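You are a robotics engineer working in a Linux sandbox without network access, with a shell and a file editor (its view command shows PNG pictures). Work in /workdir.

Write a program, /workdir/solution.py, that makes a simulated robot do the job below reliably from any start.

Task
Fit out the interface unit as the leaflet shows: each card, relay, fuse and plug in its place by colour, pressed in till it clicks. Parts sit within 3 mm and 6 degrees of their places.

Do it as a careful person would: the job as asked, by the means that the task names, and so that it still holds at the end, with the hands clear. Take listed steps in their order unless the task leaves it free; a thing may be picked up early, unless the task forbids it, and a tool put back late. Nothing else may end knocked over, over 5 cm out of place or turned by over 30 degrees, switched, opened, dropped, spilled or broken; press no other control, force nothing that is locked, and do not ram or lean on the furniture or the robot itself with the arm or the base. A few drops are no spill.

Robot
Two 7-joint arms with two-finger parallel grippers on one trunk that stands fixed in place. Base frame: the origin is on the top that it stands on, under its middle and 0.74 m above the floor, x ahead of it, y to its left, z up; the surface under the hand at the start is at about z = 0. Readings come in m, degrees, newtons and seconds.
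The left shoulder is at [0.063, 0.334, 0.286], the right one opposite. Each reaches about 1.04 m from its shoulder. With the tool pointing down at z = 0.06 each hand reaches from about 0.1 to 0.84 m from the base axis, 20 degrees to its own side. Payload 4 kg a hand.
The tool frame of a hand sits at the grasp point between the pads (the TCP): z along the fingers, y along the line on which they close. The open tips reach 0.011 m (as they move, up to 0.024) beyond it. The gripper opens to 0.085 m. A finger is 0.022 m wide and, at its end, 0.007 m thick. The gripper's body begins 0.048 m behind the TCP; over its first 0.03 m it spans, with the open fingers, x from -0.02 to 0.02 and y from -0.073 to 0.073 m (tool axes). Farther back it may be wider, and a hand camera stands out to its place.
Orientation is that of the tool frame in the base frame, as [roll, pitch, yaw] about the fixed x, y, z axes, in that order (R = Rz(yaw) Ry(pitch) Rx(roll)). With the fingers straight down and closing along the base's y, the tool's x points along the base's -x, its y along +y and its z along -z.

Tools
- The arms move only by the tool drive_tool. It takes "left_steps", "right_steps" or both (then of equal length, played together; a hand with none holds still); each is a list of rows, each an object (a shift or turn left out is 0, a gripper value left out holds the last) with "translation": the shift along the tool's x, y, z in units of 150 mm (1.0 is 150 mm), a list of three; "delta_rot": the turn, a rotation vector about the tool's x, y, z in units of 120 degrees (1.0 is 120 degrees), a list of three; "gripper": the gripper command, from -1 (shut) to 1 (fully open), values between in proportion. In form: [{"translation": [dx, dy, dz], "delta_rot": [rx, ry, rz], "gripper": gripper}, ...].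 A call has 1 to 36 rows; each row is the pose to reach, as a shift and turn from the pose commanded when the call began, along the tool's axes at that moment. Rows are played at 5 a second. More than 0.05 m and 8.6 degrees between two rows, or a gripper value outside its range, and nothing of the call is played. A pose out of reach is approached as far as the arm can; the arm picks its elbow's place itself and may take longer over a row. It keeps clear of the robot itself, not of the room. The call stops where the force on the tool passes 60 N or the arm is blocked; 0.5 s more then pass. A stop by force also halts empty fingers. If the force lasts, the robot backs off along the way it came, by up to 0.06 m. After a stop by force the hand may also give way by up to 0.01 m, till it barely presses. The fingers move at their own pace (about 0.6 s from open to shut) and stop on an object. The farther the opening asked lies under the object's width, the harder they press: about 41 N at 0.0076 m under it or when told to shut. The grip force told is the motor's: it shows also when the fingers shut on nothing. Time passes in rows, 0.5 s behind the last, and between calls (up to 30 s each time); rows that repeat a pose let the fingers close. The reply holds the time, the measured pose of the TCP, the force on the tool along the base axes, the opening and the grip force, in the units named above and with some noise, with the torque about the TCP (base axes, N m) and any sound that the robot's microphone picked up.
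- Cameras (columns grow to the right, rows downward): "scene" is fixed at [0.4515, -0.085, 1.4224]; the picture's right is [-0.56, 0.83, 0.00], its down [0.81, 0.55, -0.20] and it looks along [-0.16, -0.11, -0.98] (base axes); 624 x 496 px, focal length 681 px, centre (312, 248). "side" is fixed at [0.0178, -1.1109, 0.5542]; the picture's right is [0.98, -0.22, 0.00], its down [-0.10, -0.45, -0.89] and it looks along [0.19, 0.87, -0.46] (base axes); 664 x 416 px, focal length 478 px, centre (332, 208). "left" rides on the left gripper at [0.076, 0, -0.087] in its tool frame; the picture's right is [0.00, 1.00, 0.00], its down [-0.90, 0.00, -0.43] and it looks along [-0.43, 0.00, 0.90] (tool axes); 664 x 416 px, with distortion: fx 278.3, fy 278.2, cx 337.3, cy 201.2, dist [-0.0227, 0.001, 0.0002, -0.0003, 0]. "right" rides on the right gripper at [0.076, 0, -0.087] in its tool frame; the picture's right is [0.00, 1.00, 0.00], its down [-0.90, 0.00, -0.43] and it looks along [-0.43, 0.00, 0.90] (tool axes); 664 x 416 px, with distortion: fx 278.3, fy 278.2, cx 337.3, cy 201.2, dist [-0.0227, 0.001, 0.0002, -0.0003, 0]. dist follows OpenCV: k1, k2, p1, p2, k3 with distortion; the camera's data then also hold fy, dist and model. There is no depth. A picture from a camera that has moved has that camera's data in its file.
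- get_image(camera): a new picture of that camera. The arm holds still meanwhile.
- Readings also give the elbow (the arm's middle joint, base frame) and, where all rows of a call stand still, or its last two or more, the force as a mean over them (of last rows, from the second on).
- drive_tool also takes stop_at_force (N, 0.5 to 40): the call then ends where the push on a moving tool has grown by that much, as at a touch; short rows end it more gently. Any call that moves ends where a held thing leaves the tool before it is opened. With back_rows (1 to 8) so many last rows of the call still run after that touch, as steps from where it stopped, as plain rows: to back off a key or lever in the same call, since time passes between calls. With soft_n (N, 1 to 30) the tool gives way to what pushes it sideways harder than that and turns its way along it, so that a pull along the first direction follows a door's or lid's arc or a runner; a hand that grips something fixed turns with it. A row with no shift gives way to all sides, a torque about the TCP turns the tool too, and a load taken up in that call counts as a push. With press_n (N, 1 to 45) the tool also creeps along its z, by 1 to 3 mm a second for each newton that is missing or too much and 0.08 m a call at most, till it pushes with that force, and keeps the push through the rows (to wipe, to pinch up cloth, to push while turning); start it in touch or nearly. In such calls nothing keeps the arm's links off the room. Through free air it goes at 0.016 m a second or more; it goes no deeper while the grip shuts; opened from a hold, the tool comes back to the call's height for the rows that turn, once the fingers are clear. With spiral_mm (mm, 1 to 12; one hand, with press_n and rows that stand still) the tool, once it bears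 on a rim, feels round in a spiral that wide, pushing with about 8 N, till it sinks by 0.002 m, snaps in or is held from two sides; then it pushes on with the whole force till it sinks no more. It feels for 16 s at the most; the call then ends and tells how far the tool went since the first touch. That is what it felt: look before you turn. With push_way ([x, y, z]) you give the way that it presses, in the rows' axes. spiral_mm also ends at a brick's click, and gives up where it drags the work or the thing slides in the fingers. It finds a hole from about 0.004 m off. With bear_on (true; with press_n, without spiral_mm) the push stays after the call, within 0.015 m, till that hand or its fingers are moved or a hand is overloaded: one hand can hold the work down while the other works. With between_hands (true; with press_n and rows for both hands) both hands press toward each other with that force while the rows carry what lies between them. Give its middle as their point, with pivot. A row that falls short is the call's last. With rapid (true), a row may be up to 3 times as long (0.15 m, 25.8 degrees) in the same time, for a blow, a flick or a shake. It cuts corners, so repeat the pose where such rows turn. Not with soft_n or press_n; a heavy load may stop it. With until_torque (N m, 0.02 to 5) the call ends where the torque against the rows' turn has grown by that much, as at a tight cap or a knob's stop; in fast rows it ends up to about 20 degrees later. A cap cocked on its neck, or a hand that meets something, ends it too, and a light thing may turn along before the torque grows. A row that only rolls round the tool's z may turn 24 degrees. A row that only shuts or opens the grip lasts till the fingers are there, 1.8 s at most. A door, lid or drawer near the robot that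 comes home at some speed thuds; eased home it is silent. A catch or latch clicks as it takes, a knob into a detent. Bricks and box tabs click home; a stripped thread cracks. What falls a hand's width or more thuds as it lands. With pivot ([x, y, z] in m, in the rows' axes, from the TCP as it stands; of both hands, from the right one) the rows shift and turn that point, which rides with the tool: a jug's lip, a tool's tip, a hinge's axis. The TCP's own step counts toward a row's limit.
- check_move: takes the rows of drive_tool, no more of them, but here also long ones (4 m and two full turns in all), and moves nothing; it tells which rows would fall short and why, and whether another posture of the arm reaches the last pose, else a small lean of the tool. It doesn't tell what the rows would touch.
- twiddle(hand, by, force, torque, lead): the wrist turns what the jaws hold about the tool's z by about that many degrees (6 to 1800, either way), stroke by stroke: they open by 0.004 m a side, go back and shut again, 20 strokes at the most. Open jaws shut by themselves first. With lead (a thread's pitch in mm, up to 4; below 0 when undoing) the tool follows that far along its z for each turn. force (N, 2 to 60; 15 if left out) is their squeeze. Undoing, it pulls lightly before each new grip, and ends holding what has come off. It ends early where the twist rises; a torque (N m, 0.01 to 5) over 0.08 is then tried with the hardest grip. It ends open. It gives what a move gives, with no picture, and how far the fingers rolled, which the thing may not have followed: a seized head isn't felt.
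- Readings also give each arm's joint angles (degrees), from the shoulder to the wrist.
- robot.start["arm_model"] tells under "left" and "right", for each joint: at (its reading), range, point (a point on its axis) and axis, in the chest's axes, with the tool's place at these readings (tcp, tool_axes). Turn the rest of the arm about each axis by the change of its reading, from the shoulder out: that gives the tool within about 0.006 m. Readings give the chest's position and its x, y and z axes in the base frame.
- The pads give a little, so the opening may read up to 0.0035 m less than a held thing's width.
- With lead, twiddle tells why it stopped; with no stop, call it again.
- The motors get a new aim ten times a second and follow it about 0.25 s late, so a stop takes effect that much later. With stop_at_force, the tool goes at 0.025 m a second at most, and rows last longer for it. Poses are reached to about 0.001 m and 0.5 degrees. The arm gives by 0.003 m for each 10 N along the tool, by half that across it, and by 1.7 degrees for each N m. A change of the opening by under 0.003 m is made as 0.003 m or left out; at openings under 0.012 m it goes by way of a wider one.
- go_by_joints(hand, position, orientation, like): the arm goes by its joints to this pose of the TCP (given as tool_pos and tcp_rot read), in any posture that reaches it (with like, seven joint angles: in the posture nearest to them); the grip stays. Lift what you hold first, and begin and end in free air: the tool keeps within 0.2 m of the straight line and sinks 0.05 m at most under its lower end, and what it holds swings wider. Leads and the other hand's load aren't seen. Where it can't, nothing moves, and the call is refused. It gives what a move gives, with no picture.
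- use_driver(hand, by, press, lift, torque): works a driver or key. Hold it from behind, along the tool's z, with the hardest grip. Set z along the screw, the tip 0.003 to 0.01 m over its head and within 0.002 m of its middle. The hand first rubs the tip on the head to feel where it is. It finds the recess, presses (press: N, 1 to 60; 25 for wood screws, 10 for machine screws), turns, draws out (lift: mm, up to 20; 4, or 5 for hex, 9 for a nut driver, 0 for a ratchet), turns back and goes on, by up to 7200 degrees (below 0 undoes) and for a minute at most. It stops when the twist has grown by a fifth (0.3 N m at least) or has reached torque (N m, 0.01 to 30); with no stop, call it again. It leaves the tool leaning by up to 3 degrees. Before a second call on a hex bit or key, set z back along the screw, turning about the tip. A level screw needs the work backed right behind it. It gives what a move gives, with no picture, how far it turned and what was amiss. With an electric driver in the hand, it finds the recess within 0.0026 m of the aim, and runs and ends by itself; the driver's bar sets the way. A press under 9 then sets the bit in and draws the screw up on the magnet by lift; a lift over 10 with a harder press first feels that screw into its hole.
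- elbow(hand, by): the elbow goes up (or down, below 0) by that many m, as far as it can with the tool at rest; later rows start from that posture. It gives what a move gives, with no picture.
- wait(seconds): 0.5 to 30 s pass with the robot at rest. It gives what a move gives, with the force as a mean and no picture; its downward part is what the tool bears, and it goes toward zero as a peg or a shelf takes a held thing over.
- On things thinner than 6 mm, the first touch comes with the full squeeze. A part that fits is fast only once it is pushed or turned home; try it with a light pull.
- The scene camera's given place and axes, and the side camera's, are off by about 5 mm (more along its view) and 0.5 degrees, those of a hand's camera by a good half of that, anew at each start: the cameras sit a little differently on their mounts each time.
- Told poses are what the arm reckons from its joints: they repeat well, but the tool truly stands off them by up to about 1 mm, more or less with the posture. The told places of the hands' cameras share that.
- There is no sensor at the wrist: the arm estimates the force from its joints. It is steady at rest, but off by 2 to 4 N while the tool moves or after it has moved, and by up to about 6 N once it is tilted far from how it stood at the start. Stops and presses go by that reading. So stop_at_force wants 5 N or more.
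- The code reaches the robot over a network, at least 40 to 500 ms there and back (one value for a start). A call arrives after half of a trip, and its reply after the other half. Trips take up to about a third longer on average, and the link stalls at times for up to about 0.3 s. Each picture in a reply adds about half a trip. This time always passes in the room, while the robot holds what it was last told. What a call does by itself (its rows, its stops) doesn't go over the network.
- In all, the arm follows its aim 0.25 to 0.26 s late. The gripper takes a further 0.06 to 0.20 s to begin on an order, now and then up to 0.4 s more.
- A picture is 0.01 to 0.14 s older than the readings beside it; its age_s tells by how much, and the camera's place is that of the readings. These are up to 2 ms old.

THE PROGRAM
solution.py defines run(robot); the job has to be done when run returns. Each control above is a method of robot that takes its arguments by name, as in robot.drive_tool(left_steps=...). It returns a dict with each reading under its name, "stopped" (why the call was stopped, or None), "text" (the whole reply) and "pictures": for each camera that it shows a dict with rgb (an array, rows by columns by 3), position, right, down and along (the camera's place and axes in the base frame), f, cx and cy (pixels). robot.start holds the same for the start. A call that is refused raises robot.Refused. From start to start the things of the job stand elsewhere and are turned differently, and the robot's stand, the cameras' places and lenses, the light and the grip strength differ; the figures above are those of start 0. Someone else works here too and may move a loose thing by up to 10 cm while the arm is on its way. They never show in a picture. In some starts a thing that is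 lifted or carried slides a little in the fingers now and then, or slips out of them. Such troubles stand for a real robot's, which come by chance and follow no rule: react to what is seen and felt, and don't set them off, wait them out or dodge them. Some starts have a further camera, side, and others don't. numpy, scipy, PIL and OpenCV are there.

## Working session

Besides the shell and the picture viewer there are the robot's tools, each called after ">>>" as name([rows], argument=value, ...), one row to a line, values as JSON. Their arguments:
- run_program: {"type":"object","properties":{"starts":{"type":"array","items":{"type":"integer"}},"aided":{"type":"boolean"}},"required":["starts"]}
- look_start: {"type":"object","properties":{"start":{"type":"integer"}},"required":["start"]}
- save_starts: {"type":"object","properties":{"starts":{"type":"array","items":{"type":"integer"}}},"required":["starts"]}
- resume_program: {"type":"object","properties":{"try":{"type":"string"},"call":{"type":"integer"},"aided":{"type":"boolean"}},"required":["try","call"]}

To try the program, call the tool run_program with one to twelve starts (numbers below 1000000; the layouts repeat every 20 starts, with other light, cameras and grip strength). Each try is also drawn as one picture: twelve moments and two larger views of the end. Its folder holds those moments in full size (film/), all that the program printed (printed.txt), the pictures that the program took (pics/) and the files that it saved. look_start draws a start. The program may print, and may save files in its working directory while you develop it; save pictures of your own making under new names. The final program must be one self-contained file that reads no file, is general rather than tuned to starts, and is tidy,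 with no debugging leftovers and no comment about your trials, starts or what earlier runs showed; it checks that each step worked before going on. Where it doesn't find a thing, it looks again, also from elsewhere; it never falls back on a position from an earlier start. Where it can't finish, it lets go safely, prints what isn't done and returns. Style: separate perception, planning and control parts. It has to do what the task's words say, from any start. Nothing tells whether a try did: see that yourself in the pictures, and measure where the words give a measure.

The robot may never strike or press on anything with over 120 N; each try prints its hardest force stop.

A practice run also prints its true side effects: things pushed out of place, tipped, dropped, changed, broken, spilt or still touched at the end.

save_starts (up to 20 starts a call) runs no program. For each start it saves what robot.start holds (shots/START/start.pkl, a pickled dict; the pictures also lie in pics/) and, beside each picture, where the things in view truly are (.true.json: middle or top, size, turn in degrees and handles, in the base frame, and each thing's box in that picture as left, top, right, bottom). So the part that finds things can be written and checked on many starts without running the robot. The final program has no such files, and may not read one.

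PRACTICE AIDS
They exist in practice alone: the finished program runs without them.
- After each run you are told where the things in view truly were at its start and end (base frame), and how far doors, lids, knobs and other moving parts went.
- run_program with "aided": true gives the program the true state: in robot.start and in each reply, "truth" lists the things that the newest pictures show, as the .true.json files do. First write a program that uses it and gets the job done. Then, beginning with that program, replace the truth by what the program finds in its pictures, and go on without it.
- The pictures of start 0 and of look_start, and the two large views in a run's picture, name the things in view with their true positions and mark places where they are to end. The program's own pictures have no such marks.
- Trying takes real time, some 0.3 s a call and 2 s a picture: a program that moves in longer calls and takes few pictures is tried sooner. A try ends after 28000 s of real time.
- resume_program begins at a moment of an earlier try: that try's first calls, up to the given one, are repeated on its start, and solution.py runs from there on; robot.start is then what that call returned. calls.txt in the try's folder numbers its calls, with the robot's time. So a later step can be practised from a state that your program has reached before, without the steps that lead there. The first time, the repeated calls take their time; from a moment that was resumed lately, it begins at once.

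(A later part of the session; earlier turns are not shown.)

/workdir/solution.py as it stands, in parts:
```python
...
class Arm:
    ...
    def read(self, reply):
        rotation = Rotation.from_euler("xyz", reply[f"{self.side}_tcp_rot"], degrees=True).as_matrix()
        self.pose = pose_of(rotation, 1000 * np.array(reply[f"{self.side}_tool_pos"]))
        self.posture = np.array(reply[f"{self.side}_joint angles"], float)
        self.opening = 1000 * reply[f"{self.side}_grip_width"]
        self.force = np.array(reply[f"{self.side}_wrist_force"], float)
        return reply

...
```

```bash
cd /workdir && cat dev/src/50_job.py dev/dbg.py dev/inject.py dev/build.py dev/e.py; cat dev/k.py dev/d.py
```

```text
# ======================================================================================================================
# The job
# ======================================================================================================================

# Stretches of the bench that one picture covers, in the unit's frame: middle, width, depth and the camera's distance.
OVERVIEWS = [((330, -20, 0), 400, 480, 440), ((130, -190, 0), 400, 200, 420), ((30, 60, 0), 500, 260, 440),
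             ((-270, -40, 80), 360, 400, 380)]
ATTEMPTS = 7


class Job:
    def __init__(self, robot):
        self.crew = Crew(robot)
        self.bench = self.crew.bench
        self.colours = None      # for each socket, from the leaflet
        self.slots = SLOTS       # those of the rack that hold a card
        self.surveyed = False

    # Getting to know the bench

    def find_unit(self):
        views = []
        for y in (0, 150, -150, 0, 300, -300):
            views.append(self.crew.look(patch((310, y, 0), 300, 760), 440, [self.crew.right], earlier=views))
            balance_camera(views[-1])
            fit = locate_unit(views[-1])
            if fit.support > 0.5:
                self.bench.unit = flat_pose(*fit.pose[:2, 3], heading(fit.pose))
                self.bench.unexplored = ROOM_FOR_ANYTHING.at(self.bench.unit)
                return
        raise Setback("the unit does not show")

    def calibrate(self, arm):
        """Learns how the arm's camera sits and where the unit is for this arm, from several pictures of the unit."""
        views, good = [], []
        for _ in range(7):
            views.append(self.crew.look(apply(self.bench.unit, patch((20, 0, 35), 260, 140)), 255, [arm], earlier=views))
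            if arm is self.crew.left and len(views) == 1:
                balance_camera(views[0])
            fit = refit_unit(views[-1], self.bench.unit)
            if fit.support <= 0.55:
                fit = refit_unit(views[-1], search([views[-1]], UNIT, swivelled(self.bench.unit, np.arange(-3, 3.1, 0.5)), 20, 28, 1.5)[0][1])
            good += [(views[-1], fit)] * bool(fit.support > 0.5)
            if len(good) >= 3:
                arm.unit, misfit = calibrate(*zip(*good[-3:]))
                if misfit < 0.6:
                    self.bench.unit = arm.unit
                    return
        raise Setback(f"the {arm.side} camera cannot be calibrated")

    def missing(self):
        """The kinds and colours of the parts that are neither fitted nor known to be somewhere."""
        known = [(part.kind, part.colour) for part in self.bench.parts + list(self.bench.fitted.values())]
        return list(Counter((kind, colour) for kind in COLOURS for colour in COLOURS[kind]) - Counter(known))

    def survey(self):
        """Finds everything that may have been moved, and looks again from elsewhere while something is missing."""
        bench, views = self.bench, []
        for arm in self.crew.arms:
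            self.crew.park(arm)
        for aslant in (False, True, True):
            bench.parts, bench.unexplored = [], ROOM_FOR_ANYTHING.at(bench.unit)
            for i, (middle, width, depth, distance) in enumerate(OVERVIEWS):
                views.append(self.crew.look(apply(bench.unit, patch(middle, width, depth)), distance - 60 * aslant,
                                            earlier=views[i::len(OVERVIEWS)] if aslant else views, aslant=aslant))
            if self.find_fixtures(views):
                self.find_parts(views)
                if not self.missing():
                    break
        else:
            if bench.leaflet is None or bench.holder is None or bench.rack is None:
                raise Setback("the leaflet, the holder or the rack does not show")
        bench.unexplored, self.surveyed = Solids(), True

    def find_fixtures(self, views):
        bench = self.bench
        last_rack = bench.rack
        bench.leaflet = bench.holder = bench.rack = None
        bench.leaflet = locate(views, LEAFLET, bench.unit @ shift(100, 160), (150, 400), 45, 25, blockers=bench.things())
        near, radius, swivel = (bench.unit @ shift(-250, -20), (250, 350), 90) if last_rack is None else (last_rack, 130, 45)
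        bench.rack = locate(views, rack_with_cards(self.slots), near, radius, swivel, 106 if self.slots else 40,
                            paint=COLOURS[CARD] if self.slots else "rose", blockers=bench.things())
        if bench.leaflet is None or bench.rack is None:
            return False
        cards = joined(CARD.solids.at(bench.rack @ slot) for slot in self.slots)
        bench.holder = locate(views, HOLDER, bench.unit @ shift(250, -20), (250, 350), 90, HOLDER_TOP, paint="rose",
                              blockers=bench.things() + cards)
        bench.unexplored = ROOM_FOR_SMALL_PARTS + cards
        return bench.holder is not None

    def find_parts(self, overviews):
        bench, look = self.bench, self.crew.look
        if any(kind is CARD for kind, _ in self.missing()):
            view = look(apply(bench.rack, patch((0, 0, 108), 190, 130)), 240, earlier=overviews[4:])
            rack, bench.rack = bench.rack, None
            bench.rack, cards = cards_in_rack([view], rack, self.slots, bench.things())
            bench.parts += cards
        close = [look(apply(bench.holder, patch((0, 0, 40), 170, 100)), 220)]
        holder, bench.holder = bench.holder, None
        bench.holder, parts = parts_in_holder(close, holder, bench.things())
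        bench.parts += parts
        for spots, blockers in ((bench.spots(3, 12), bench.things().grown(4)), (bench.ledges(3, 12), bench.things())):
            for kind, colour in sorted(self.missing(), key=lambda need: -need[0].height):
                cue = kind.cue(colour)
                for place in spot_paint(overviews + close, cue, spots, blockers, bench.lookalikes(cue)):
                    if (kind, colour) in self.missing() and all(
                            np.linalg.norm(part.centre - place) > 22 for part in bench.parts):
                        self.inspect(kind, colour, place, close)

    def inspect(self, kind, colour, place, close):
        """Looks closely at a place from two sides, or more if in doubt, and notes the part if it is there."""
        bench, points, distance = self.bench, patch(place, kind.height + 20), 175 + 0.8 * kind.height
        blockers, lookalikes = bench.things() + BENCH_TOP, bench.lookalikes(kind.cue(colour))
        views = [view for view in close if np.linalg.norm(view.eye - place) < distance + 70
                 and view.sees(points, blockers).all()][-1:] or [self.crew.look(points, distance)]
        for strictness in (1.0, 0.9, 0.7):
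            views.append(self.crew.look(points, distance, earlier=views, aslant=True))
            close += [view for view in views if view not in close]
            fits = identify_loose(views, kind, colour, place, blockers)
            if is_clear_cut(kind, fits, strictness * 0.5, 0.87):
                return bench.parts.append(Part(kind, colour, fits[0].pose, loose=True))
            if len(views) > 2:
                fits = identify_stray(views, kind, colour, place, blockers, lookalikes)
                if not fits or fits[0].merit < 0.15:
                    return None
                if is_clear_cut(kind, fits, strictness * 0.55, 0.9 / strictness ** 0.5):
                    return bench.parts.append(Part(kind, colour, fits[0].pose, loose=True, stray=True))

    def read_leaflet(self):
        views = []
        while self.colours is None:
            if len(views) == 5:
                raise Setback("the leaflet cannot be read")
            plan = self.bench.leaflet @ PLAN
            views.append(self.crew.look(apply(plan, patch((0, 0, 4), 110, 60)), 210, earlier=views, line=-plan[:3, 2]))
            self.colours = read_leaflet(views[-1], fit_upright(views[-1:], LEAFLET, self.bench.leaflet, 3, 0.5).pose)

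    # Fitting the parts

    def choose(self, number, failed):
        """The best part and transfer for a socket, keeping away from the transfers that failed before."""
        (kind, seat), bench = SOCKETS[number], self.bench
        parts = [part for part in bench.parts if part.kind is kind and part.colour == self.colours[number]]
        parts, options = [part for part in parts if part.stray] or parts, []
        for planner, good_enough in ((plan_direct, 7.5), (plan_staged, np.inf), (plan_clearing, np.inf)):
            for part in parts:
                workspaces = {arm: self.crew.workspace(arm, part) for arm in self.crew.arms}
                for plan in planner(part, bench.unit @ seat, bench, workspaces):
                    repeats = sum(old.arm is plan.arm and difference(old.grip.pose, plan.grip.pose)[1] < 12 for old in failed)
                    options.append((plan.cost + 0.7 * plan.arm.is_parked + 1.2 * repeats
                                    + 2.5 * (part.stray and not plan.staged), part, plan))
            if any(cost < good_enough for cost, _, _ in options):
                break
        for _, part, plan in sorted(options, key=lambda option: option[0])[:20]:
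            if self.crew.has_routes(part, plan):
                return part, plan
        raise Setback(f"no {self.colours[number]} {kind.name} can be " + ("reached" if parts else "found"))

    def fill(self, number):
        failed = []
        for _ in range(ATTEMPTS):
            transfer = None
            try:
                if not self.surveyed:
                    self.survey()
                part, transfer = self.choose(number, failed)
                self.crew.take(part, transfer)
                if transfer.staged:
                    self.crew.lay_down(transfer)
                    continue
                self.crew.insert(transfer, number)
                self.slots = [slot for slot in self.slots if any(
                    np.linalg.norm((self.bench.rack @ slot - card.pose)[:2, 3]) < 12 for card in self.bench.parts)]
                return
            except Setback as setback:
                print(f"Setback: {setback}.")
                failed += [transfer] if transfer else []
                self.recover()

    def recover(self):
        self.surveyed = False
        for arm in self.crew.arms:
            if arm.load and arm.opening > arm.load.width - 4:
                self.crew.put_back(arm)
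            arm.load = None

    def do(self):
        self.find_unit()
        for arm in (self.crew.right, self.crew.left):
            self.calibrate(arm)
        self.survey()
        self.read_leaflet()
        for number in range(len(SOCKETS)):
            self.fill(number)


def run(robot):
    job = Job(robot)
    try:
        job.do()
    except Setback as setback:
        print(f"Giving up: {setback}.")
    for arm in job.crew.arms:
        job.crew.park(arm)
    print("not done:", [number for number in range(len(SOCKETS)) if number not in job.bench.fitted])
# ---- debugging wrapper (development only)
import time as _t, pickle as _pk, traceback as _tb
np.set_printoptions(suppress=True, linewidth=200, precision=1)
_LOG = open('log.txt', 'w'); _ST = {'clock': 0, 'truth': [], 'n': 0, 'pic': 0}; _KEEP = []
def log(*a):
    print('%6.1f #%d' % (_ST['clock'], _ST['n']), *a, file=_LOG, flush=True)
_print = print
def print(*a, **k):
    _print(*a, **k)
    if 'file' not in k: log('>>>', *a)
def _wrap(owner, name, after):
    old = owner[name] if isinstance(owner, dict) else getattr(owner, name)
    def new(*a, **k):
        r = old(*a, **k)
        try: after(r, *a, **k)
        except Exception: log('DBGERR', _tb.format_exc())
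        return r
    if isinstance(owner, dict): owner[name] = new
    else: setattr(owner, name, new)
def _f(f): return 'sup %.2f agr %.2f seen %.2f' % (f.support, f.agreement, f.seen)
def _keep(tag, view, **k):
    views = view if isinstance(view, list) else [view]
    _KEEP.append(dict(tag=tag, n=_ST['n'], views=[dict(cam=dict(v.camera.__dict__), image=v.image, told=v.told_pose, tool=v.tool, opening=v.opening) for v in views], **k))
def _terr(name, centre):
    c = [np.array(t['centre']) * 1000 - centre for t in _ST['truth'] if t['name'].split()[0] == name.split()[0] and t['name'].split()[-1] == name.split()[-1]]
    return min(c, key=np.linalg.norm) if c else None
G = globals()
_wrap(G, 'locate_unit', lambda r, v: log('unit', _f(r), r.pose[:3, 3], '%.1f' % heading(r.pose)))
_wrap(G, 'refit_unit', lambda r, v, p: log(' refit_unit', _f(r)))
_wrap(G, 'calibrate', lambda r, v, f: log('calibrate', r[0][:2, 3], '%.2f misfit %.2f' % (heading(r[0]), r[1]), twist_of(v[0].camera.correction), v[0].camera.gains * 100))
_wrap(G, 'locate', lambda r, v, *a, **k: log('locate', None if r is None else (r[:2, 3], round(heading(r), 1))))
_wrap(G, 'read_leaflet', lambda r, *a: log('leaflet', r and ' '.join(c[:3] for c in r)))
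_wrap(G, 'parts_in_holder', lambda r, *a: log('holder', round(heading(r[0])), [str(p) for p in r[1]]))
_wrap(G, 'cards_in_rack', lambda r, *a: log('rack', round(heading(r[0])), [(p.colour, round(heading(p.pose))) for p in r[1]]))
def _il(r, v, kind, col, place, b):
    log('identify', col, kind.name, len(v), place[:2], ['%.2f/%.2f' % (f.support, f.agreement) for f in r[:3]], r and _terr(col + ' ' + kind.name, apply(r[0].pose, kind.middle)))
    _keep('identify', v, kind=kind.name, colour=col, place=place, pose=r[0].pose if r else None)
_wrap(G, 'identify_loose', _il)
def _is(r, v, kind, col, place, b, l):
    log('stray', col, kind.name, len(v), place, ['%.2f/%.2f' % (f.support, f.agreement) for f in r[:3]], r and (_terr(col + ' ' + kind.name, apply(r[0].pose, kind.middle)), round(angles_to(r[0].pose[:3, 2], UP))))
    _keep('stray', v, kind=kind.name, colour=col, place=place, pose=r[0].pose if r else None, blockers=b.__dict__, lookalikes=l.__dict__)
_wrap(G, 'identify_stray', _is)
_wrap(G, 'spot_paint', lambda r, v, f, *a: log('spots', f, len(v), *[p.astype(int) for p in r]))
def _state(b): return dict(unit=b.unit, holder=b.holder, rack=b.rack, leaflet=b.leaflet, parts=[(p.kind.name, p.colour, p.pose, p.loose, p.stray) for p in b.parts], fitted={n: (p.kind.name, p.colour, p.pose) for n, p in b.fitted.items()})
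def _sv(r, s):
    log('SURVEYED missing', [(k.name, c) for k, c in s.missing()])
    _KEEP.append(dict(tag='bench', n=_ST['n'], views=[], truth=_ST['truth'], **_state(s.bench)))
_wrap(Job, 'survey', _sv)
def _rp(r, v, part, b):
    log('refit', part, _f(r), 'moved', twist_of(inverse(part.pose) @ r.pose), 'truth', _terr(str(part), apply(r.pose, part.kind.middle)))
    _keep('refit', v, kind=part.kind.name, colour=part.colour, pose=r.pose, before=part.pose, truth=_ST['truth'], loose=part.loose)
_wrap(G, 'refit_part', _rp)
def _fh(r, v, part, grip):
    pads = v.tool @ shift(z=finger_tip(v.opening) - 10)
    log('held', part, _f(r), 'moved', twist_of(inverse(pads) @ r.pose @ grip @ inverse(v.tool) @ pads), 'truth', _terr(str(part), apply(r.pose, part.kind.middle)))
    e = _terr(str(part), apply(v.tool @ inverse(grip), part.kind.middle))
    if e is not None: log('   SLIDE true', v.tool[:3, :3].T @ e, 'fit', v.tool[:3, :3].T @ (apply(r.pose, part.kind.middle) - apply(v.tool @ inverse(grip), part.kind.middle)), 'g', -10 * v.tool[2, :3])
    _keep('held', v, kind=part.kind.name, colour=part.colour, pose=r.pose, grip=grip, source=part.pose, truth=_ST['truth'])
_wrap(G, 'fit_held', _fh)
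_wrap(Crew, 'sight_unit', lambda r, s, arm, v, place: log(' sight', (inverse(arm.unit @ place) @ r @ place)[:3, 3]))
def _ch(r, s, number, failed):
    part, p = r
    log('== socket', number, part, 'STRAY' if part.stray else 'loose' if part.loose else '', p.arm.side, 'STAGED' if p.staged else '', 'cost %.1f grip %.1f w %d tilt %d/%d cam%+.1f' % (p.cost, p.grip.cost, p.grip.width, tilts(part.pose @ p.grip.pose), tilts(p.target @ p.grip.pose), (p.target @ p.grip.pose)[2, 0]), p.target[:2, 3], 'cpu %.0f' % _t.process_time())
_wrap(Job, 'choose', _ch)
def _mv(r, s, pose, *a, **k):
    if not r: log('  move short', pose[:3, 3] - s.pose[:3, 3], 'ang %.1f' % difference(pose, s.pose)[1], 'F', s.force)
_wrap(Arm, 'move', _mv)
_wrap(Crew, 'go', lambda r, s, arm, p: r or log('  NO ROUTE', arm.side, arm.posture, p))
_run = run
def run(robot):
    def hook(name):
        old = getattr(robot, name)
        def new(**k):
            _ST['n'] += 1
            side = 'left' if 'left_steps' in k or k.get('hand') == 'left' else 'right'
            before = _ST.get(side)
            try: r = old(**k)
            except robot.Refused as e: log('  REFUSED', side, str(e)[:40]); _ST['n'] -= 1; raise
            _ST['clock'] = r.get('clock', _ST['clock'])
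            if r.get('truth'): _ST['truth'] = r['truth']
            if side + '_tool_pos' in r: _ST[side] = np.array(r[side + '_tool_pos']) * 1000
            for sd in ('left', 'right'):
                if sd + '_joint angles' in r: _ST[sd + 'q'] = np.array(r[sd + '_joint angles'])
            if 'press_n' in k: log('  press', k['press_n'], k.get('spiral_mm', ''), _ST[side] - before, 'F', r[side + '_wrist_force'], 'w %.1f' % (1000 * r[side + '_grip_width']), r.get('heard'), (r['stopped'] or '')[30:110])
            elif r.get('stopped') or r.get('heard'): log('  ', name, 'heard', r.get('heard'), (r['stopped'] or '')[:140])
            return r
        setattr(robot, name, new)
    for n in ('drive_tool', 'go_by_joints', 'get_image'): hook(n)
    try: _run(robot)
    except Exception: log(_tb.format_exc()); _print(_tb.format_exc()[-400:])
    finally:
        log('END cpu %.0f rss %d' % (_t.process_time(), __import__('resource').getrusage(0).ru_maxrss / 1024)); _pk.dump(_KEEP, open('keep.pkl', 'wb'))


# ---- drop parts on their way, at random (development only)
_go = Crew.go
_DROPS = {'n': 0, 'rng': None, 'done': set()}
def _go_dropping(self, arm, posture):
    D = _DROPS
    if D['rng'] is None: D['rng'] = np.random.default_rng(int(arm.camera.focal[0] * 1e4))
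    rng = D['rng']; number = len(self.bench.fitted)
    if arm.load and number not in D['done'] and D['n'] < 4 and rng.random() < (0.12 if arm.load.part.kind is CARD else 0.4):
        D['n'] += 1; D['done'].add(number)
        route = [arm.posture] + plan_route(arm.kinematics, arm.posture, posture, arm.hand(), self.workspace(arm))
        lens = np.cumsum([0] + [np.abs(a - b).max() for a, b in zip(route, route[1:])]); u = max(rng.uniform(-0.25, 1), 0.001) * lens[-1]
        for q, l in zip(route[1:], lens[1:]):
            if l < u: arm.swing(q)
        arm.swing(np.array([np.interp(u, lens, np.array(route)[:, j]) for j in range(7)]))
        log('INJECT', arm.load.part, apply(arm.pose @ inverse(arm.load.grip), arm.load.part.kind.middle))
        arm.open_to(arm.opening + 8); arm.open_to(0); arm.check_load()
    return _go(self, arm, posture)
Crew.go = _go_dropping
import sys,glob
src=''.join(open(f).read() for f in sorted(glob.glob('/workdir/dev/src/*.py'))).rstrip('\n')+'\n'
open('/workdir/dev/sol.py','w').write(src)
if len(sys.argv)>1:
    for f in sys.argv[1:]:
        if f!='final': src+='\n\n'+open(f).read()
    open('/workdir/solution.py','w').write(src)
print(len(src.splitlines()),'lines')
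def sub(f,a,b):
    f='/workdir/dev/'+('' if f=='dbg.py' else 'src/')+f
    s=open(f).read(); assert s.count(a)==1,(f,a,s.count(a)); open(f,'w').write(s.replace(a,b))
def between(f,a,b,new):
    f='/workdir/dev/'+('' if f=='dbg.py' else 'src/')+f
    s=open(f).read(); i=s.index(a); j=s.index(b,i) if b else len(s); open(f,'w').write(s[:i]+new+s[j:])
from w import *
def keep(run):
    K=pickle.load(open(glob.glob('/workdir/runs/%s*'%run)[0]+'/keep.pkl','rb'))
    for k in K:
        k['V']=[View(Camera(**v['cam']),v['image'].astype(np.float32),v['told'],v['tool'],v['opening']) for v in k['views']]
        if 'kind' in k: k['K']=KN[k['kind']]
    return K
if __name__=='__main__':
    K=keep(sys.argv[1]); ims=[]
    for k in K:
        if k['n'] in list(map(int,sys.argv[2:])) and k.get('pose') is not None:
            v=k['V'][-1]; sc=2 if k['K'] is CARD else 5 if k['tag']!='held' else 3
            it=[(k['K'],k['pose'])]
            if k['tag']=='held': it.append((k['K'],v.tool@inverse(k['grip']),(0,0,255)))
            a=draw(v,it,sc,400); 
            uv=(v.pixels(apply(k['pose'],k['K'].middle))+.5)*sc
            raw=draw(v,[],sc); x0=int(np.clip(uv[0]-200,0,raw.shape[1]-400)); y0=int(np.clip(uv[1]-200,0,raw.shape[0]-400))
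            ims+=[label(raw[y0:y0+400,x0:x0+400].copy(),'%s %d'%(k['tag'],k['n'])),a]
    save('/workdir/view/k.png',ims,4)
import sys,pickle,glob,numpy as np,cv2,time
sys.path.insert(0,'/workdir/dev')
import subprocess; subprocess.run([sys.executable,'/workdir/dev/build.py'],stdout=subprocess.DEVNULL)
from sol import *
import sol
from cam import save
np.set_printoptions(suppress=True,linewidth=200,precision=2)
RUNS={}
for f in ['runs/009_start0']+sorted(glob.glob('/workdir/runs/010_*'))+sorted(glob.glob('/workdir/runs/011_*')):
    s=int(f.split('start')[-1])
    if s not in (25,26,30): RUNS[s%20]=f if f[0]=='/' else '/workdir/'+f
def load(k):
    V=pickle.load(open(RUNS[k]+'/views.pkl','rb')); cams={}; out={}; truth={}
    for v in V:
        c=cams.setdefault(v['side'],Camera.of(v['pic']))
        w=View(c,v['pic']['rgb'].astype(np.float32),camera_pose(v['pic']),v['tool'],v['opening']); w.side=v['side']; w.truth=v['truth']; w.name=v['name']
        out[v['name']]=w
        for t in v['truth']: truth.setdefault((t['name'],tuple(t['centre'])) if t['name']!='leaflet' else 'leaflet',t)
    return out,list(truth.values())
def draw(view,items,sc=2,crop=None,gamma=0.8,dots=False):
    im=cv2.resize((255*(np.clip(view.image,0,255)/255)**gamma).astype(np.uint8),None,fx=sc,fy=sc,interpolation=cv2.INTER_CUBIC)
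    allp=[]
    for shape,pose,*col in items:
        col=col[0] if col else (255,0,0)
        E=apply(pose,shape.edges.reshape(-1,3)).reshape(-1,2,3)
        P=np.concatenate([np.linspace(a,b,int(np.linalg.norm(view.pixels(a)-view.pixels(b)).clip(0,600)*sc/5)+2) for a,b in E])
        P=P[view.sees(P,shape.solids.at(pose))]
        uv=(view.pixels(P)+0.5)*sc-0.5; allp.append(uv)
        for p in uv: cv2.circle(im,(int(p[0]*16),int(p[1]*16)),9,col,-1,cv2.LINE_AA,4)
    if crop:
        uv=np.concatenate(allp)
        if len(uv):
            c=(uv.min(0)+uv.max(0))/2; x0=int(np.clip(c[0]-crop/2,0,im.shape[1]-crop)); y0=int(np.clip(c[1]-crop/2,0,im.shape[0]-crop)); im=im[y0:y0+crop,x0:x0+crop]
        else: im=im[:crop,:crop]
    return np.ascontiguousarray(im)
def label(im,t): cv2.putText(im,str(t),(3,13),0,0.45,(255,255,0),1,cv2.LINE_AA); return im
def tpose(t): return flat_pose(t['centre'][0]*1000,t['centre'][1]*1000,t['yaw'])
def loadc(k):
    V,T=load(k); C=pickle.load(open('/workdir/dev/cal.pkl','rb'))[k]
    for n,s in (('mid','R'),('left','L')): V[n].camera.correction,V[n].camera.gains=C[s][1:]
    return V,T,C['R'][0]
def yawpose(t,z=0): return shift(z=z)@tpose(t)
```

```bash
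cd /workdir && python3 dev/build.py dev/dbg.py dev/inject.py && python3 -c "import ast;ast.parse(open('solution.py').read())"
```

```text
1925 lines
```

>>> run_program(starts=[101,102,103,104,105,106,107,108], aided=true)

```text
start 101: the program ran to its end; ended at 1049 s after 433 calls; force stops 0; side effects: none; picture: runs/030_start101/film.png
truly, at the start (base frame, m): red plug-in card middle [0.227, 0.312, 0.067], turned -115.0 degrees; white plug-in card middle [0.193, 0.24, 0.067], turned -115.0 degrees; yellow plug-in card middle [0.261, 0.385, 0.067], turned -115.0 degrees; green plug-in card middle [0.21, 0.276, 0.067], turned -115.0 degrees; blue plug-in card middle [0.244, 0.349, 0.067], turned -115.0 degrees; orange relay middle [0.423, -0.345, 0.011], turned -78.0 degrees; purple relay middle [0.332, -0.221, 0.03], turned -90.0 degrees; purple relay middle [0.332, -0.267, 0.03], turned -90.0 degrees; orange relay middle [0.461, -0.444, 0.011], turned -103.0 degrees; pink fuse middle [0.189, -0.397, 0.005], turned 5.0 degrees; teal fuse middle [0.268, -0.267, 0.022], turned -90.0 degrees; green terminal plug middle [0.268, -0.221, 0.022], turned -90.0 degrees; green terminal plug middle [0.184, -0.266, 0.008], turned -141.0 degrees; leaflet middle [0.554, -0.055, 0.133], turned -106.0 degrees; relay holder middle [0.3, -0.29, 0.008], turned -90.0 degrees; card holder middle [0.228, 0.314, 0.02], turned -115.0 degrees
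truly, at the end (base frame, m): red plug-in card middle [0.32, 0.161, 0.077], turned -90.0 degrees; white plug-in card middle [0.32, 0.135, 0.077], turned -90.0 degrees; yellow plug-in card middle [0.32, 0.11, 0.077], turned -90.0 degrees; green plug-in card middle [0.32, 0.085, 0.077], turned -90.0 degrees; blue plug-in card middle [0.32, 0.059, 0.077], turned -90.0 degrees; orange relay middle [0.354, -0.122, 0.047], turned -90.0 degrees; purple relay middle [0.354, -0.042, 0.047], turned -90.0 degrees; purple relay middle [0.354, -0.082, 0.047], turned -90.0 degrees; orange relay middle [0.354, -0.002, 0.047], turned -90.0 degrees; pink fuse middle [0.28, -0.003, 0.033], turned -90.0 degrees; teal fuse middle [0.28, -0.042, 0.033], turned -90.0 degrees; green terminal plug middle [0.28, -0.082, 0.033], turned -91.0 degrees; green terminal plug middle [0.28, -0.122, 0.033], turned -90.0 degrees
Setback: the purple relay has slipped out of the fingers.
Setback: the orange relay has slipped out of the fingers.
Setback: the green plug has slipped out of the fingers.
not done: []

start 102: the program ran to its end; ended at 1431 s after 555 calls; force stops 0; side effects: none; picture: runs/030_start102/film.png
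truly, at the start (base frame, m): red plug-in card middle [0.258, 0.354, 0.067], turned -96.0 degrees; white plug-in card middle [0.25, 0.275, 0.067], turned -96.0 degrees; yellow plug-in card middle [0.267, 0.434, 0.067], turned -96.0 degrees; green plug-in card middle [0.254, 0.314, 0.067], turned -96.0 degrees; blue plug-in card middle [0.262, 0.394, 0.067], turned -96.0 degrees; orange relay middle [0.332, -0.299, 0.03], turned -90.0 degrees; purple relay middle [0.332, -0.207, 0.03], turned -90.0 degrees; purple relay middle [0.332, -0.253, 0.03], turned -90.0 degrees; orange relay middle [0.428, -0.26, 0.011], turned 60.0 degrees; pink fuse middle [0.205, -0.428, 0.005], turned 40.0 degrees; teal fuse middle [0.203, -0.238, 0.005], turned 1.0 degrees; green terminal plug middle [0.268, -0.207, 0.022], turned -90.0 degrees; green terminal plug middle [0.14, -0.247, 0.008], turned 10.0 degrees; leaflet middle [0.569, -0.119, 0.133], turned -90.0 degrees; relay holder middle [0.3, -0.276, 0.008], turned -90.0 degrees
truly, at the end (base frame, m): red plug-in card middle [0.32, 0.161, 0.077], turned -90.0 degrees; white plug-in card middle [0.32, 0.136, 0.077], turned -90.0 degrees; yellow plug-in card middle [0.32, 0.11, 0.077], turned -90.0 degrees; green plug-in card middle [0.32, 0.085, 0.077], turned -90.0 degrees; blue plug-in card middle [0.32, 0.059, 0.077], turned -90.0 degrees; orange relay middle [0.354, -0.002, 0.047], turned -90.0 degrees; purple relay middle [0.354, -0.042, 0.047], turned -90.0 degrees; purple relay middle [0.354, -0.082, 0.047], turned -90.0 degrees; orange relay middle [0.354, -0.122, 0.047], turned 90.0 degrees; pink fuse middle [0.28, -0.002, 0.033], turned -90.0 degrees; teal fuse middle [0.28, -0.042, 0.033], turned -90.0 degrees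; green terminal plug middle [0.28, -0.082, 0.033], turned -90.0 degrees; green terminal plug middle [0.28, -0.122, 0.033], turned 90.0 degrees
Setback: the purple relay has slipped out of the fingers.
Setback: the orange relay has slipped out of the fingers.
Setback: the green plug has slipped out of the fingers.
Setback: the green plug has slipped out of the fingers.
Setback: the green plug has slipped out of the fingers.
not done: []

start 103: the program ran to its end; ended at 1229 s after 533 calls; force stops 0; side effects: none; picture: runs/030_start103/film.png
truly, at the start (base frame, m): red plug-in card middle [0.355, 0.546, 0.067], turned -86.0 degrees; white plug-in card middle [0.361, 0.466, 0.067], turned -86.0 degrees; yellow plug-in card middle [0.35, 0.626, 0.067], turned -86.0 degrees; green plug-in card middle [0.358, 0.506, 0.067], turned -86.0 degrees; blue plug-in card middle [0.352, 0.586, 0.067], turned -86.0 degrees; orange relay middle [0.332, -0.113, 0.03], turned -90.0 degrees; purple relay middle [0.399, -0.02, 0.011], turned -149.0 degrees; purple relay middle [0.332, -0.067, 0.03], turned -90.0 degrees; orange relay middle [0.337, -0.203, 0.011], turned 158.0 degrees; pink fuse middle [0.131, -0.204, 0.005], turned -148.0 degrees; teal fuse middle [0.131, -0.017, 0.005], turned -50.0 degrees; green terminal plug middle [0.181, 0.101, 0.008], turned -177.0 degrees; green terminal plug middle [0.101, -0.095, 0.008], turned 137.0 degrees; leaflet middle [0.581, -0.003, 0.133], turned -91.0 degrees; card holder middle [0.355, 0.548, 0.02], turned -86.0 degrees; relay holder middle [0.3, -0.09, 0.008], turned -90.0 degrees
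truly, at the end (base frame, m): red plug-in card middle [0.32, 0.361, 0.077], turned -90.0 degrees; white plug-in card middle [0.32, 0.336, 0.077], turned -90.0 degrees; yellow plug-in card middle [0.32, 0.31, 0.077], turned -90.0 degrees; green plug-in card middle [0.32, 0.284, 0.077], turned -90.0 degrees; blue plug-in card middle [0.32, 0.259, 0.077], turned -90.0 degrees; orange relay middle [0.354, 0.198, 0.047], turned -90.0 degrees; purple relay middle [0.354, 0.118, 0.047], turned -90.0 degrees; purple relay middle [0.354, 0.158, 0.047], turned -89.0 degrees; orange relay middle [0.354, 0.078, 0.047], turned -90.0 degrees; pink fuse middle [0.28, 0.198, 0.033], turned -90.0 degrees; teal fuse middle [0.28, 0.158, 0.033], turned -90.0 degrees; green terminal plug middle [0.28, 0.118, 0.033], turned -89.0 degrees; green terminal plug middle [0.28, 0.078, 0.033], turned 90.0 degrees
Setback: the purple relay has slipped out of the fingers.
Setback: the orange relay has slipped out of the fingers.
Setback: the green plug has slipped out of the fingers.
Setback: the green plug has slipped out of the fingers.
not done: []

start 104: the program ran to its end; ended at 1669 s after 625 calls; force stops 0; side effects: none; picture: runs/030_start104/film.png
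truly, at the start (base frame, m): red plug-in card middle [0.214, 0.557, 0.067], turned -59.0 degrees; white plug-in card middle [0.255, 0.488, 0.067], turned -59.0 degrees; yellow plug-in card middle [0.173, 0.625, 0.067], turned -59.0 degrees; green plug-in card middle [0.235, 0.523, 0.067], turned -59.0 degrees; blue plug-in card middle [0.193, 0.591, 0.067], turned -59.0 degrees; orange relay middle [0.401, -0.091, 0.011], turned 72.0 degrees; purple relay middle [0.42, 0.002, 0.011], turned 76.0 degrees; purple relay middle [0.332, -0.067, 0.03], turned -90.0 degrees; orange relay middle [0.24, -0.288, 0.011], turned 100.0 degrees; pink fuse middle [0.218, -0.157, 0.005], turned 147.0 degrees; teal fuse middle [0.268, -0.067, 0.022], turned -90.0 degrees; green terminal plug middle [0.121, 0.088, 0.008], turned 70.0 degrees; green terminal plug middle [0.268, -0.113, 0.022], turned -90.0 degrees; leaflet middle [0.573, 0.059, 0.133], turned -93.0 degrees; relay holder middle [0.3, -0.09, 0.008], turned -90.0 degrees; card holder middle [0.213, 0.558, 0.02], turned -59.0 degrees
truly, at the end (base frame, m): red plug-in card middle [0.32, 0.361, 0.077], turned -90.0 degrees; white plug-in card middle [0.32, 0.335, 0.077], turned -90.0 degrees; yellow plug-in card middle [0.32, 0.31, 0.077], turned -90.0 degrees; green plug-in card middle [0.32, 0.284, 0.077], turned -90.0 degrees; blue plug-in card middle [0.32, 0.259, 0.077], turned -90.0 degrees; orange relay middle [0.354, 0.078, 0.047], turned 91.0 degrees; purple relay middle [0.354, 0.118, 0.047], turned -90.0 degrees; purple relay middle [0.354, 0.158, 0.047], turned -89.0 degrees; orange relay middle [0.354, 0.198, 0.047], turned -89.0 degrees; pink fuse middle [0.28, 0.198, 0.033], turned -90.0 degrees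; teal fuse middle [0.28, 0.158, 0.033], turned -89.0 degrees; green terminal plug middle [0.28, 0.118, 0.033], turned -89.0 degrees; green terminal plug middle [0.52, 0.388, 0.014], turned -180.0 degrees
Setback: there is no clear route to the blue card.
Setback: the purple relay has slipped out of the fingers.
Setback: the orange relay has slipped out of the fingers.
Setback: the green plug has slipped out of the fingers.
Setback: the fingers did not close properly on the green plug.
Setback: the green plug has slipped out of the fingers.
not done: [12]

start 105: the program ran to its end; ended at 940 s after 413 calls; force stops 0; side effects: none; picture: runs/030_start105/film.png
truly, at the start (base frame, m): red plug-in card middle [0.431, 0.428, 0.067], turned -87.0 degrees; white plug-in card middle [0.435, 0.349, 0.067], turned -87.0 degrees; yellow plug-in card middle [0.426, 0.508, 0.067], turned -87.0 degrees; green plug-in card middle [0.433, 0.388, 0.067], turned -87.0 degrees; blue plug-in card middle [0.428, 0.468, 0.067], turned -87.0 degrees; orange relay middle [0.407, -0.206, 0.011], turned -165.0 degrees; purple relay middle [0.237, -0.102, 0.03], turned -76.0 degrees; purple relay middle [0.395, -0.114, 0.011], turned -97.0 degrees; orange relay middle [0.368, -0.318, 0.011], turned -75.0 degrees; pink fuse middle [0.208, -0.252, 0.022], turned -76.0 degrees; teal fuse middle [0.186, -0.162, 0.022], turned -76.0 degrees; green terminal plug middle [0.175, -0.118, 0.022], turned -76.0 degrees; green terminal plug middle [0.197, -0.207, 0.022], turned -76.0 degrees; card holder middle [0.431, 0.43, 0.02], turned -87.0 degrees; leaflet middle [0.574, -0.095, 0.133], turned -89.0 degrees; relay holder middle [0.223, -0.177, 0.008], turned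 -76.0 degrees
truly, at the end (base frame, m): red plug-in card middle [0.32, 0.261, 0.077], turned -90.0 degrees; white plug-in card middle [0.32, 0.235, 0.077], turned -90.0 degrees; yellow plug-in card middle [0.32, 0.21, 0.077], turned -90.0 degrees; green plug-in card middle [0.32, 0.185, 0.077], turned -90.0 degrees; blue plug-in card middle [0.32, 0.159, 0.077], turned -90.0 degrees; orange relay middle [0.354, 0.098, 0.047], turned -90.0 degrees; purple relay middle [0.354, 0.06, 0.048], turned -90.0 degrees; purple relay middle [0.354, 0.018, 0.047], turned -90.0 degrees; orange relay middle [0.354, -0.022, 0.047], turned 90.0 degrees; pink fuse middle [0.28, 0.098, 0.033], turned -90.0 degrees; teal fuse middle [0.28, 0.058, 0.033], turned -90.0 degrees; green terminal plug middle [0.28, 0.018, 0.033], turned -90.0 degrees; green terminal plug middle [0.28, -0.022, 0.033], turned 91.0 degrees
Setback: the purple relay has slipped out of the fingers.
Setback: the orange relay has slipped out of the fingers.
Setback: the green plug has slipped out of the fingers.
not done: []

start 106: the program ran to its end; ended at 1195 s after 530 calls; force stops 0; side effects: none; picture: runs/030_start106/film.png
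truly, at the start (base frame, m): red plug-in card middle [0.334, 0.45, 0.067], turned -109.0 degrees; white plug-in card middle [0.307, 0.374, 0.067], turned -109.0 degrees; yellow plug-in card middle [0.36, 0.525, 0.067], turned -109.0 degrees; green plug-in card middle [0.32, 0.412, 0.067], turned -109.0 degrees; blue plug-in card middle [0.347, 0.488, 0.067], turned -109.0 degrees; orange relay middle [0.447, -0.215, 0.011], turned -42.0 degrees; purple relay middle [0.144, -0.084, 0.03], turned -58.0 degrees; purple relay middle [0.33, -0.073, 0.011], turned -58.0 degrees; orange relay middle [0.339, -0.273, 0.011], turned -24.0 degrees; pink fuse middle [0.163, -0.235, 0.022], turned -58.0 degrees; teal fuse middle [0.114, -0.157, 0.022], turned -58.0 degrees; green terminal plug middle [0.09, -0.118, 0.022], turned -58.0 degrees; green terminal plug middle [0.138, -0.196, 0.022], turned -58.0 degrees; card holder middle [0.334, 0.451, 0.02], turned -109.0 degrees; leaflet middle [0.543, 0.079, 0.133], turned -95.0 degrees
truly, at the end (base frame, m): red plug-in card middle [0.27, 0.311, 0.077], turned -90.0 degrees; white plug-in card middle [0.27, 0.285, 0.077], turned -90.0 degrees; yellow plug-in card middle [0.27, 0.26, 0.077], turned -90.0 degrees; green plug-in card middle [0.27, 0.234, 0.077], turned -90.0 degrees; blue plug-in card middle [0.27, 0.209, 0.077], turned -90.0 degrees; orange relay middle [0.304, 0.028, 0.047], turned -89.0 degrees; purple relay middle [0.304, 0.108, 0.047], turned 90.0 degrees; purple relay middle [0.304, 0.068, 0.047], turned -90.0 degrees; orange relay middle [0.304, 0.148, 0.047], turned -90.0 degrees; pink fuse middle [0.23, 0.148, 0.033], turned -90.0 degrees; teal fuse middle [0.23, 0.108, 0.033], turned -90.0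 degrees; green terminal plug middle [0.23, 0.068, 0.033], turned -90.0 degrees; green terminal plug middle [0.23, 0.028, 0.033], turned -90.0 degrees
Setback: the purple relay has slipped out of the fingers.
Setback: the orange relay has slipped out of the fingers.
Setback: the green plug has slipped out of the fingers.
not done: []

start 107: the program ran to its end; ended at 1207 s after 506 calls; force stops 0; side effects: none; picture: runs/030_start107/film.png
truly, at the start (base frame, m): red plug-in card middle [0.204, 0.124, 0.067], turned -115.0 degrees; white plug-in card middle [0.17, 0.051, 0.067], turned -115.0 degrees; yellow plug-in card middle [0.238, 0.196, 0.067], turned -115.0 degrees; green plug-in card middle [0.187, 0.088, 0.067], turned -115.0 degrees; blue plug-in card middle [0.221, 0.16, 0.067], turned -115.0 degrees; orange relay middle [0.285, -0.496, 0.03], turned -120.0 degrees; purple relay middle [0.416, -0.4, 0.011], turned -85.0 degrees; purple relay middle [0.308, -0.456, 0.03], turned -120.0 degrees; orange relay middle [0.438, -0.568, 0.011], turned 42.0 degrees; pink fuse middle [0.201, -0.624, 0.005], turned -67.0 degrees; teal fuse middle [0.252, -0.425, 0.022], turned -120.0 degrees; green terminal plug middle [0.275, -0.385, 0.022], turned -120.0 degrees; green terminal plug middle [0.23, -0.465, 0.022], turned -120.0 degrees; leaflet middle [0.592, -0.322, 0.133], turned -93.0 degrees; relay holder middle [0.269, -0.461, 0.008], turned -120.0 degrees
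truly, at the end (base frame, m): red plug-in card middle [0.32, -0.039, 0.077], turned -90.0 degrees; white plug-in card middle [0.32, -0.065, 0.077], turned -90.0 degrees; yellow plug-in card middle [0.32, -0.09, 0.077], turned -90.0 degrees; green plug-in card middle [0.32, -0.115, 0.077], turned -90.0 degrees; blue plug-in card middle [0.32, -0.141, 0.077], turned -90.0 degrees; orange relay middle [0.354, -0.202, 0.047], turned -90.0 degrees; purple relay middle [0.354, -0.282, 0.047], turned -90.0 degrees; purple relay middle [0.354, -0.242, 0.047], turned -90.0 degrees; orange relay middle [0.354, -0.322, 0.047], turned -90.0 degrees; pink fuse middle [0.28, -0.202, 0.034], turned -90.0 degrees; teal fuse middle [0.28, -0.242, 0.033], turned -90.0 degrees; green terminal plug middle [0.159, -0.181, 0.015], turned 52.0 degrees; green terminal plug middle [0.28, -0.282, 0.033], turned -90.0 degrees; relay holder middle [0.269, -0.46, 0.008], turned -120.0 degrees; card holder middle [0.204, 0.125, 0.02], turned -115.0 degrees
Setback: the purple relay has slipped out of the fingers.
Setback: the fingers did not close properly on the purple relay.
Setback: the orange relay has slipped out of the fingers.
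Setback: the green plug has slipped out of the fingers.
Setback: no green plug can be reached.
Setback: no green plug can be reached.
Setback: there is no clear route for the green plug.
Giving up: the green plug has slipped out of the fingers.
not done: [12]

start 108: the program ran to its end; ended at 1365 s after 560 calls; force stops 0; side effects: none; picture: runs/030_start108/film.png
truly, at the start (base frame, m): red plug-in card middle [0.206, 0.153, 0.067], turned -117.0 degrees; white plug-in card middle [0.169, 0.082, 0.067], turned -117.0 degrees; yellow plug-in card middle [0.243, 0.224, 0.067], turned -117.0 degrees; green plug-in card middle [0.187, 0.117, 0.067], turned -117.0 degrees; blue plug-in card middle [0.224, 0.188, 0.067], turned -117.0 degrees; orange relay middle [0.357, -0.508, 0.03], turned -90.0 degrees; purple relay middle [0.357, -0.416, 0.03], turned -90.0 degrees; purple relay middle [0.357, -0.462, 0.03], turned -90.0 degrees; orange relay middle [0.336, -0.648, 0.011], turned -70.0 degrees; pink fuse middle [0.217, -0.551, 0.005], turned -45.0 degrees; teal fuse middle [0.122, -0.381, 0.005], turned 95.0 degrees; green terminal plug middle [0.217, -0.426, 0.008], turned -134.0 degrees; green terminal plug middle [0.293, -0.508, 0.022], turned -90.0 degrees; leaflet middle [0.536, -0.432, 0.133], turned -82.0 degrees; relay holder middle [0.325, -0.485, 0.008], turned -90.0 degrees
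truly, at the end (base frame, m): red plug-in card middle [0.32, -0.039, 0.077], turned -90.0 degrees; white plug-in card middle [0.32, -0.064, 0.077], turned -90.0 degrees; yellow plug-in card middle [0.32, -0.09, 0.077], turned -90.0 degrees; green plug-in card middle [0.32, -0.115, 0.077], turned -90.0 degrees; blue plug-in card middle [0.32, -0.141, 0.077], turned -90.0 degrees; orange relay middle [0.354, -0.202, 0.047], turned -90.0 degrees; purple relay middle [0.354, -0.282, 0.047], turned -90.0 degrees; purple relay middle [0.354, -0.242, 0.047], turned -90.0 degrees; orange relay middle [0.354, -0.322, 0.047], turned 90.0 degrees; pink fuse middle [0.28, -0.202, 0.033], turned -89.0 degrees; teal fuse middle [0.28, -0.242, 0.033], turned -90.0 degrees; green terminal plug middle [0.28, -0.282, 0.033], turned -89.0 degrees; green terminal plug middle [0.28, -0.322, 0.033], turned 91.0 degrees
Setback: no orange relay can be reached.
Setback: the purple relay has slipped out of the fingers.
Setback: the orange relay has slipped out of the fingers.
Setback: the green plug has slipped out of the fingers.
Setback: the green plug has slipped out of the fingers.
Setback: the green plug has slipped out of the fingers.
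not done: []
```

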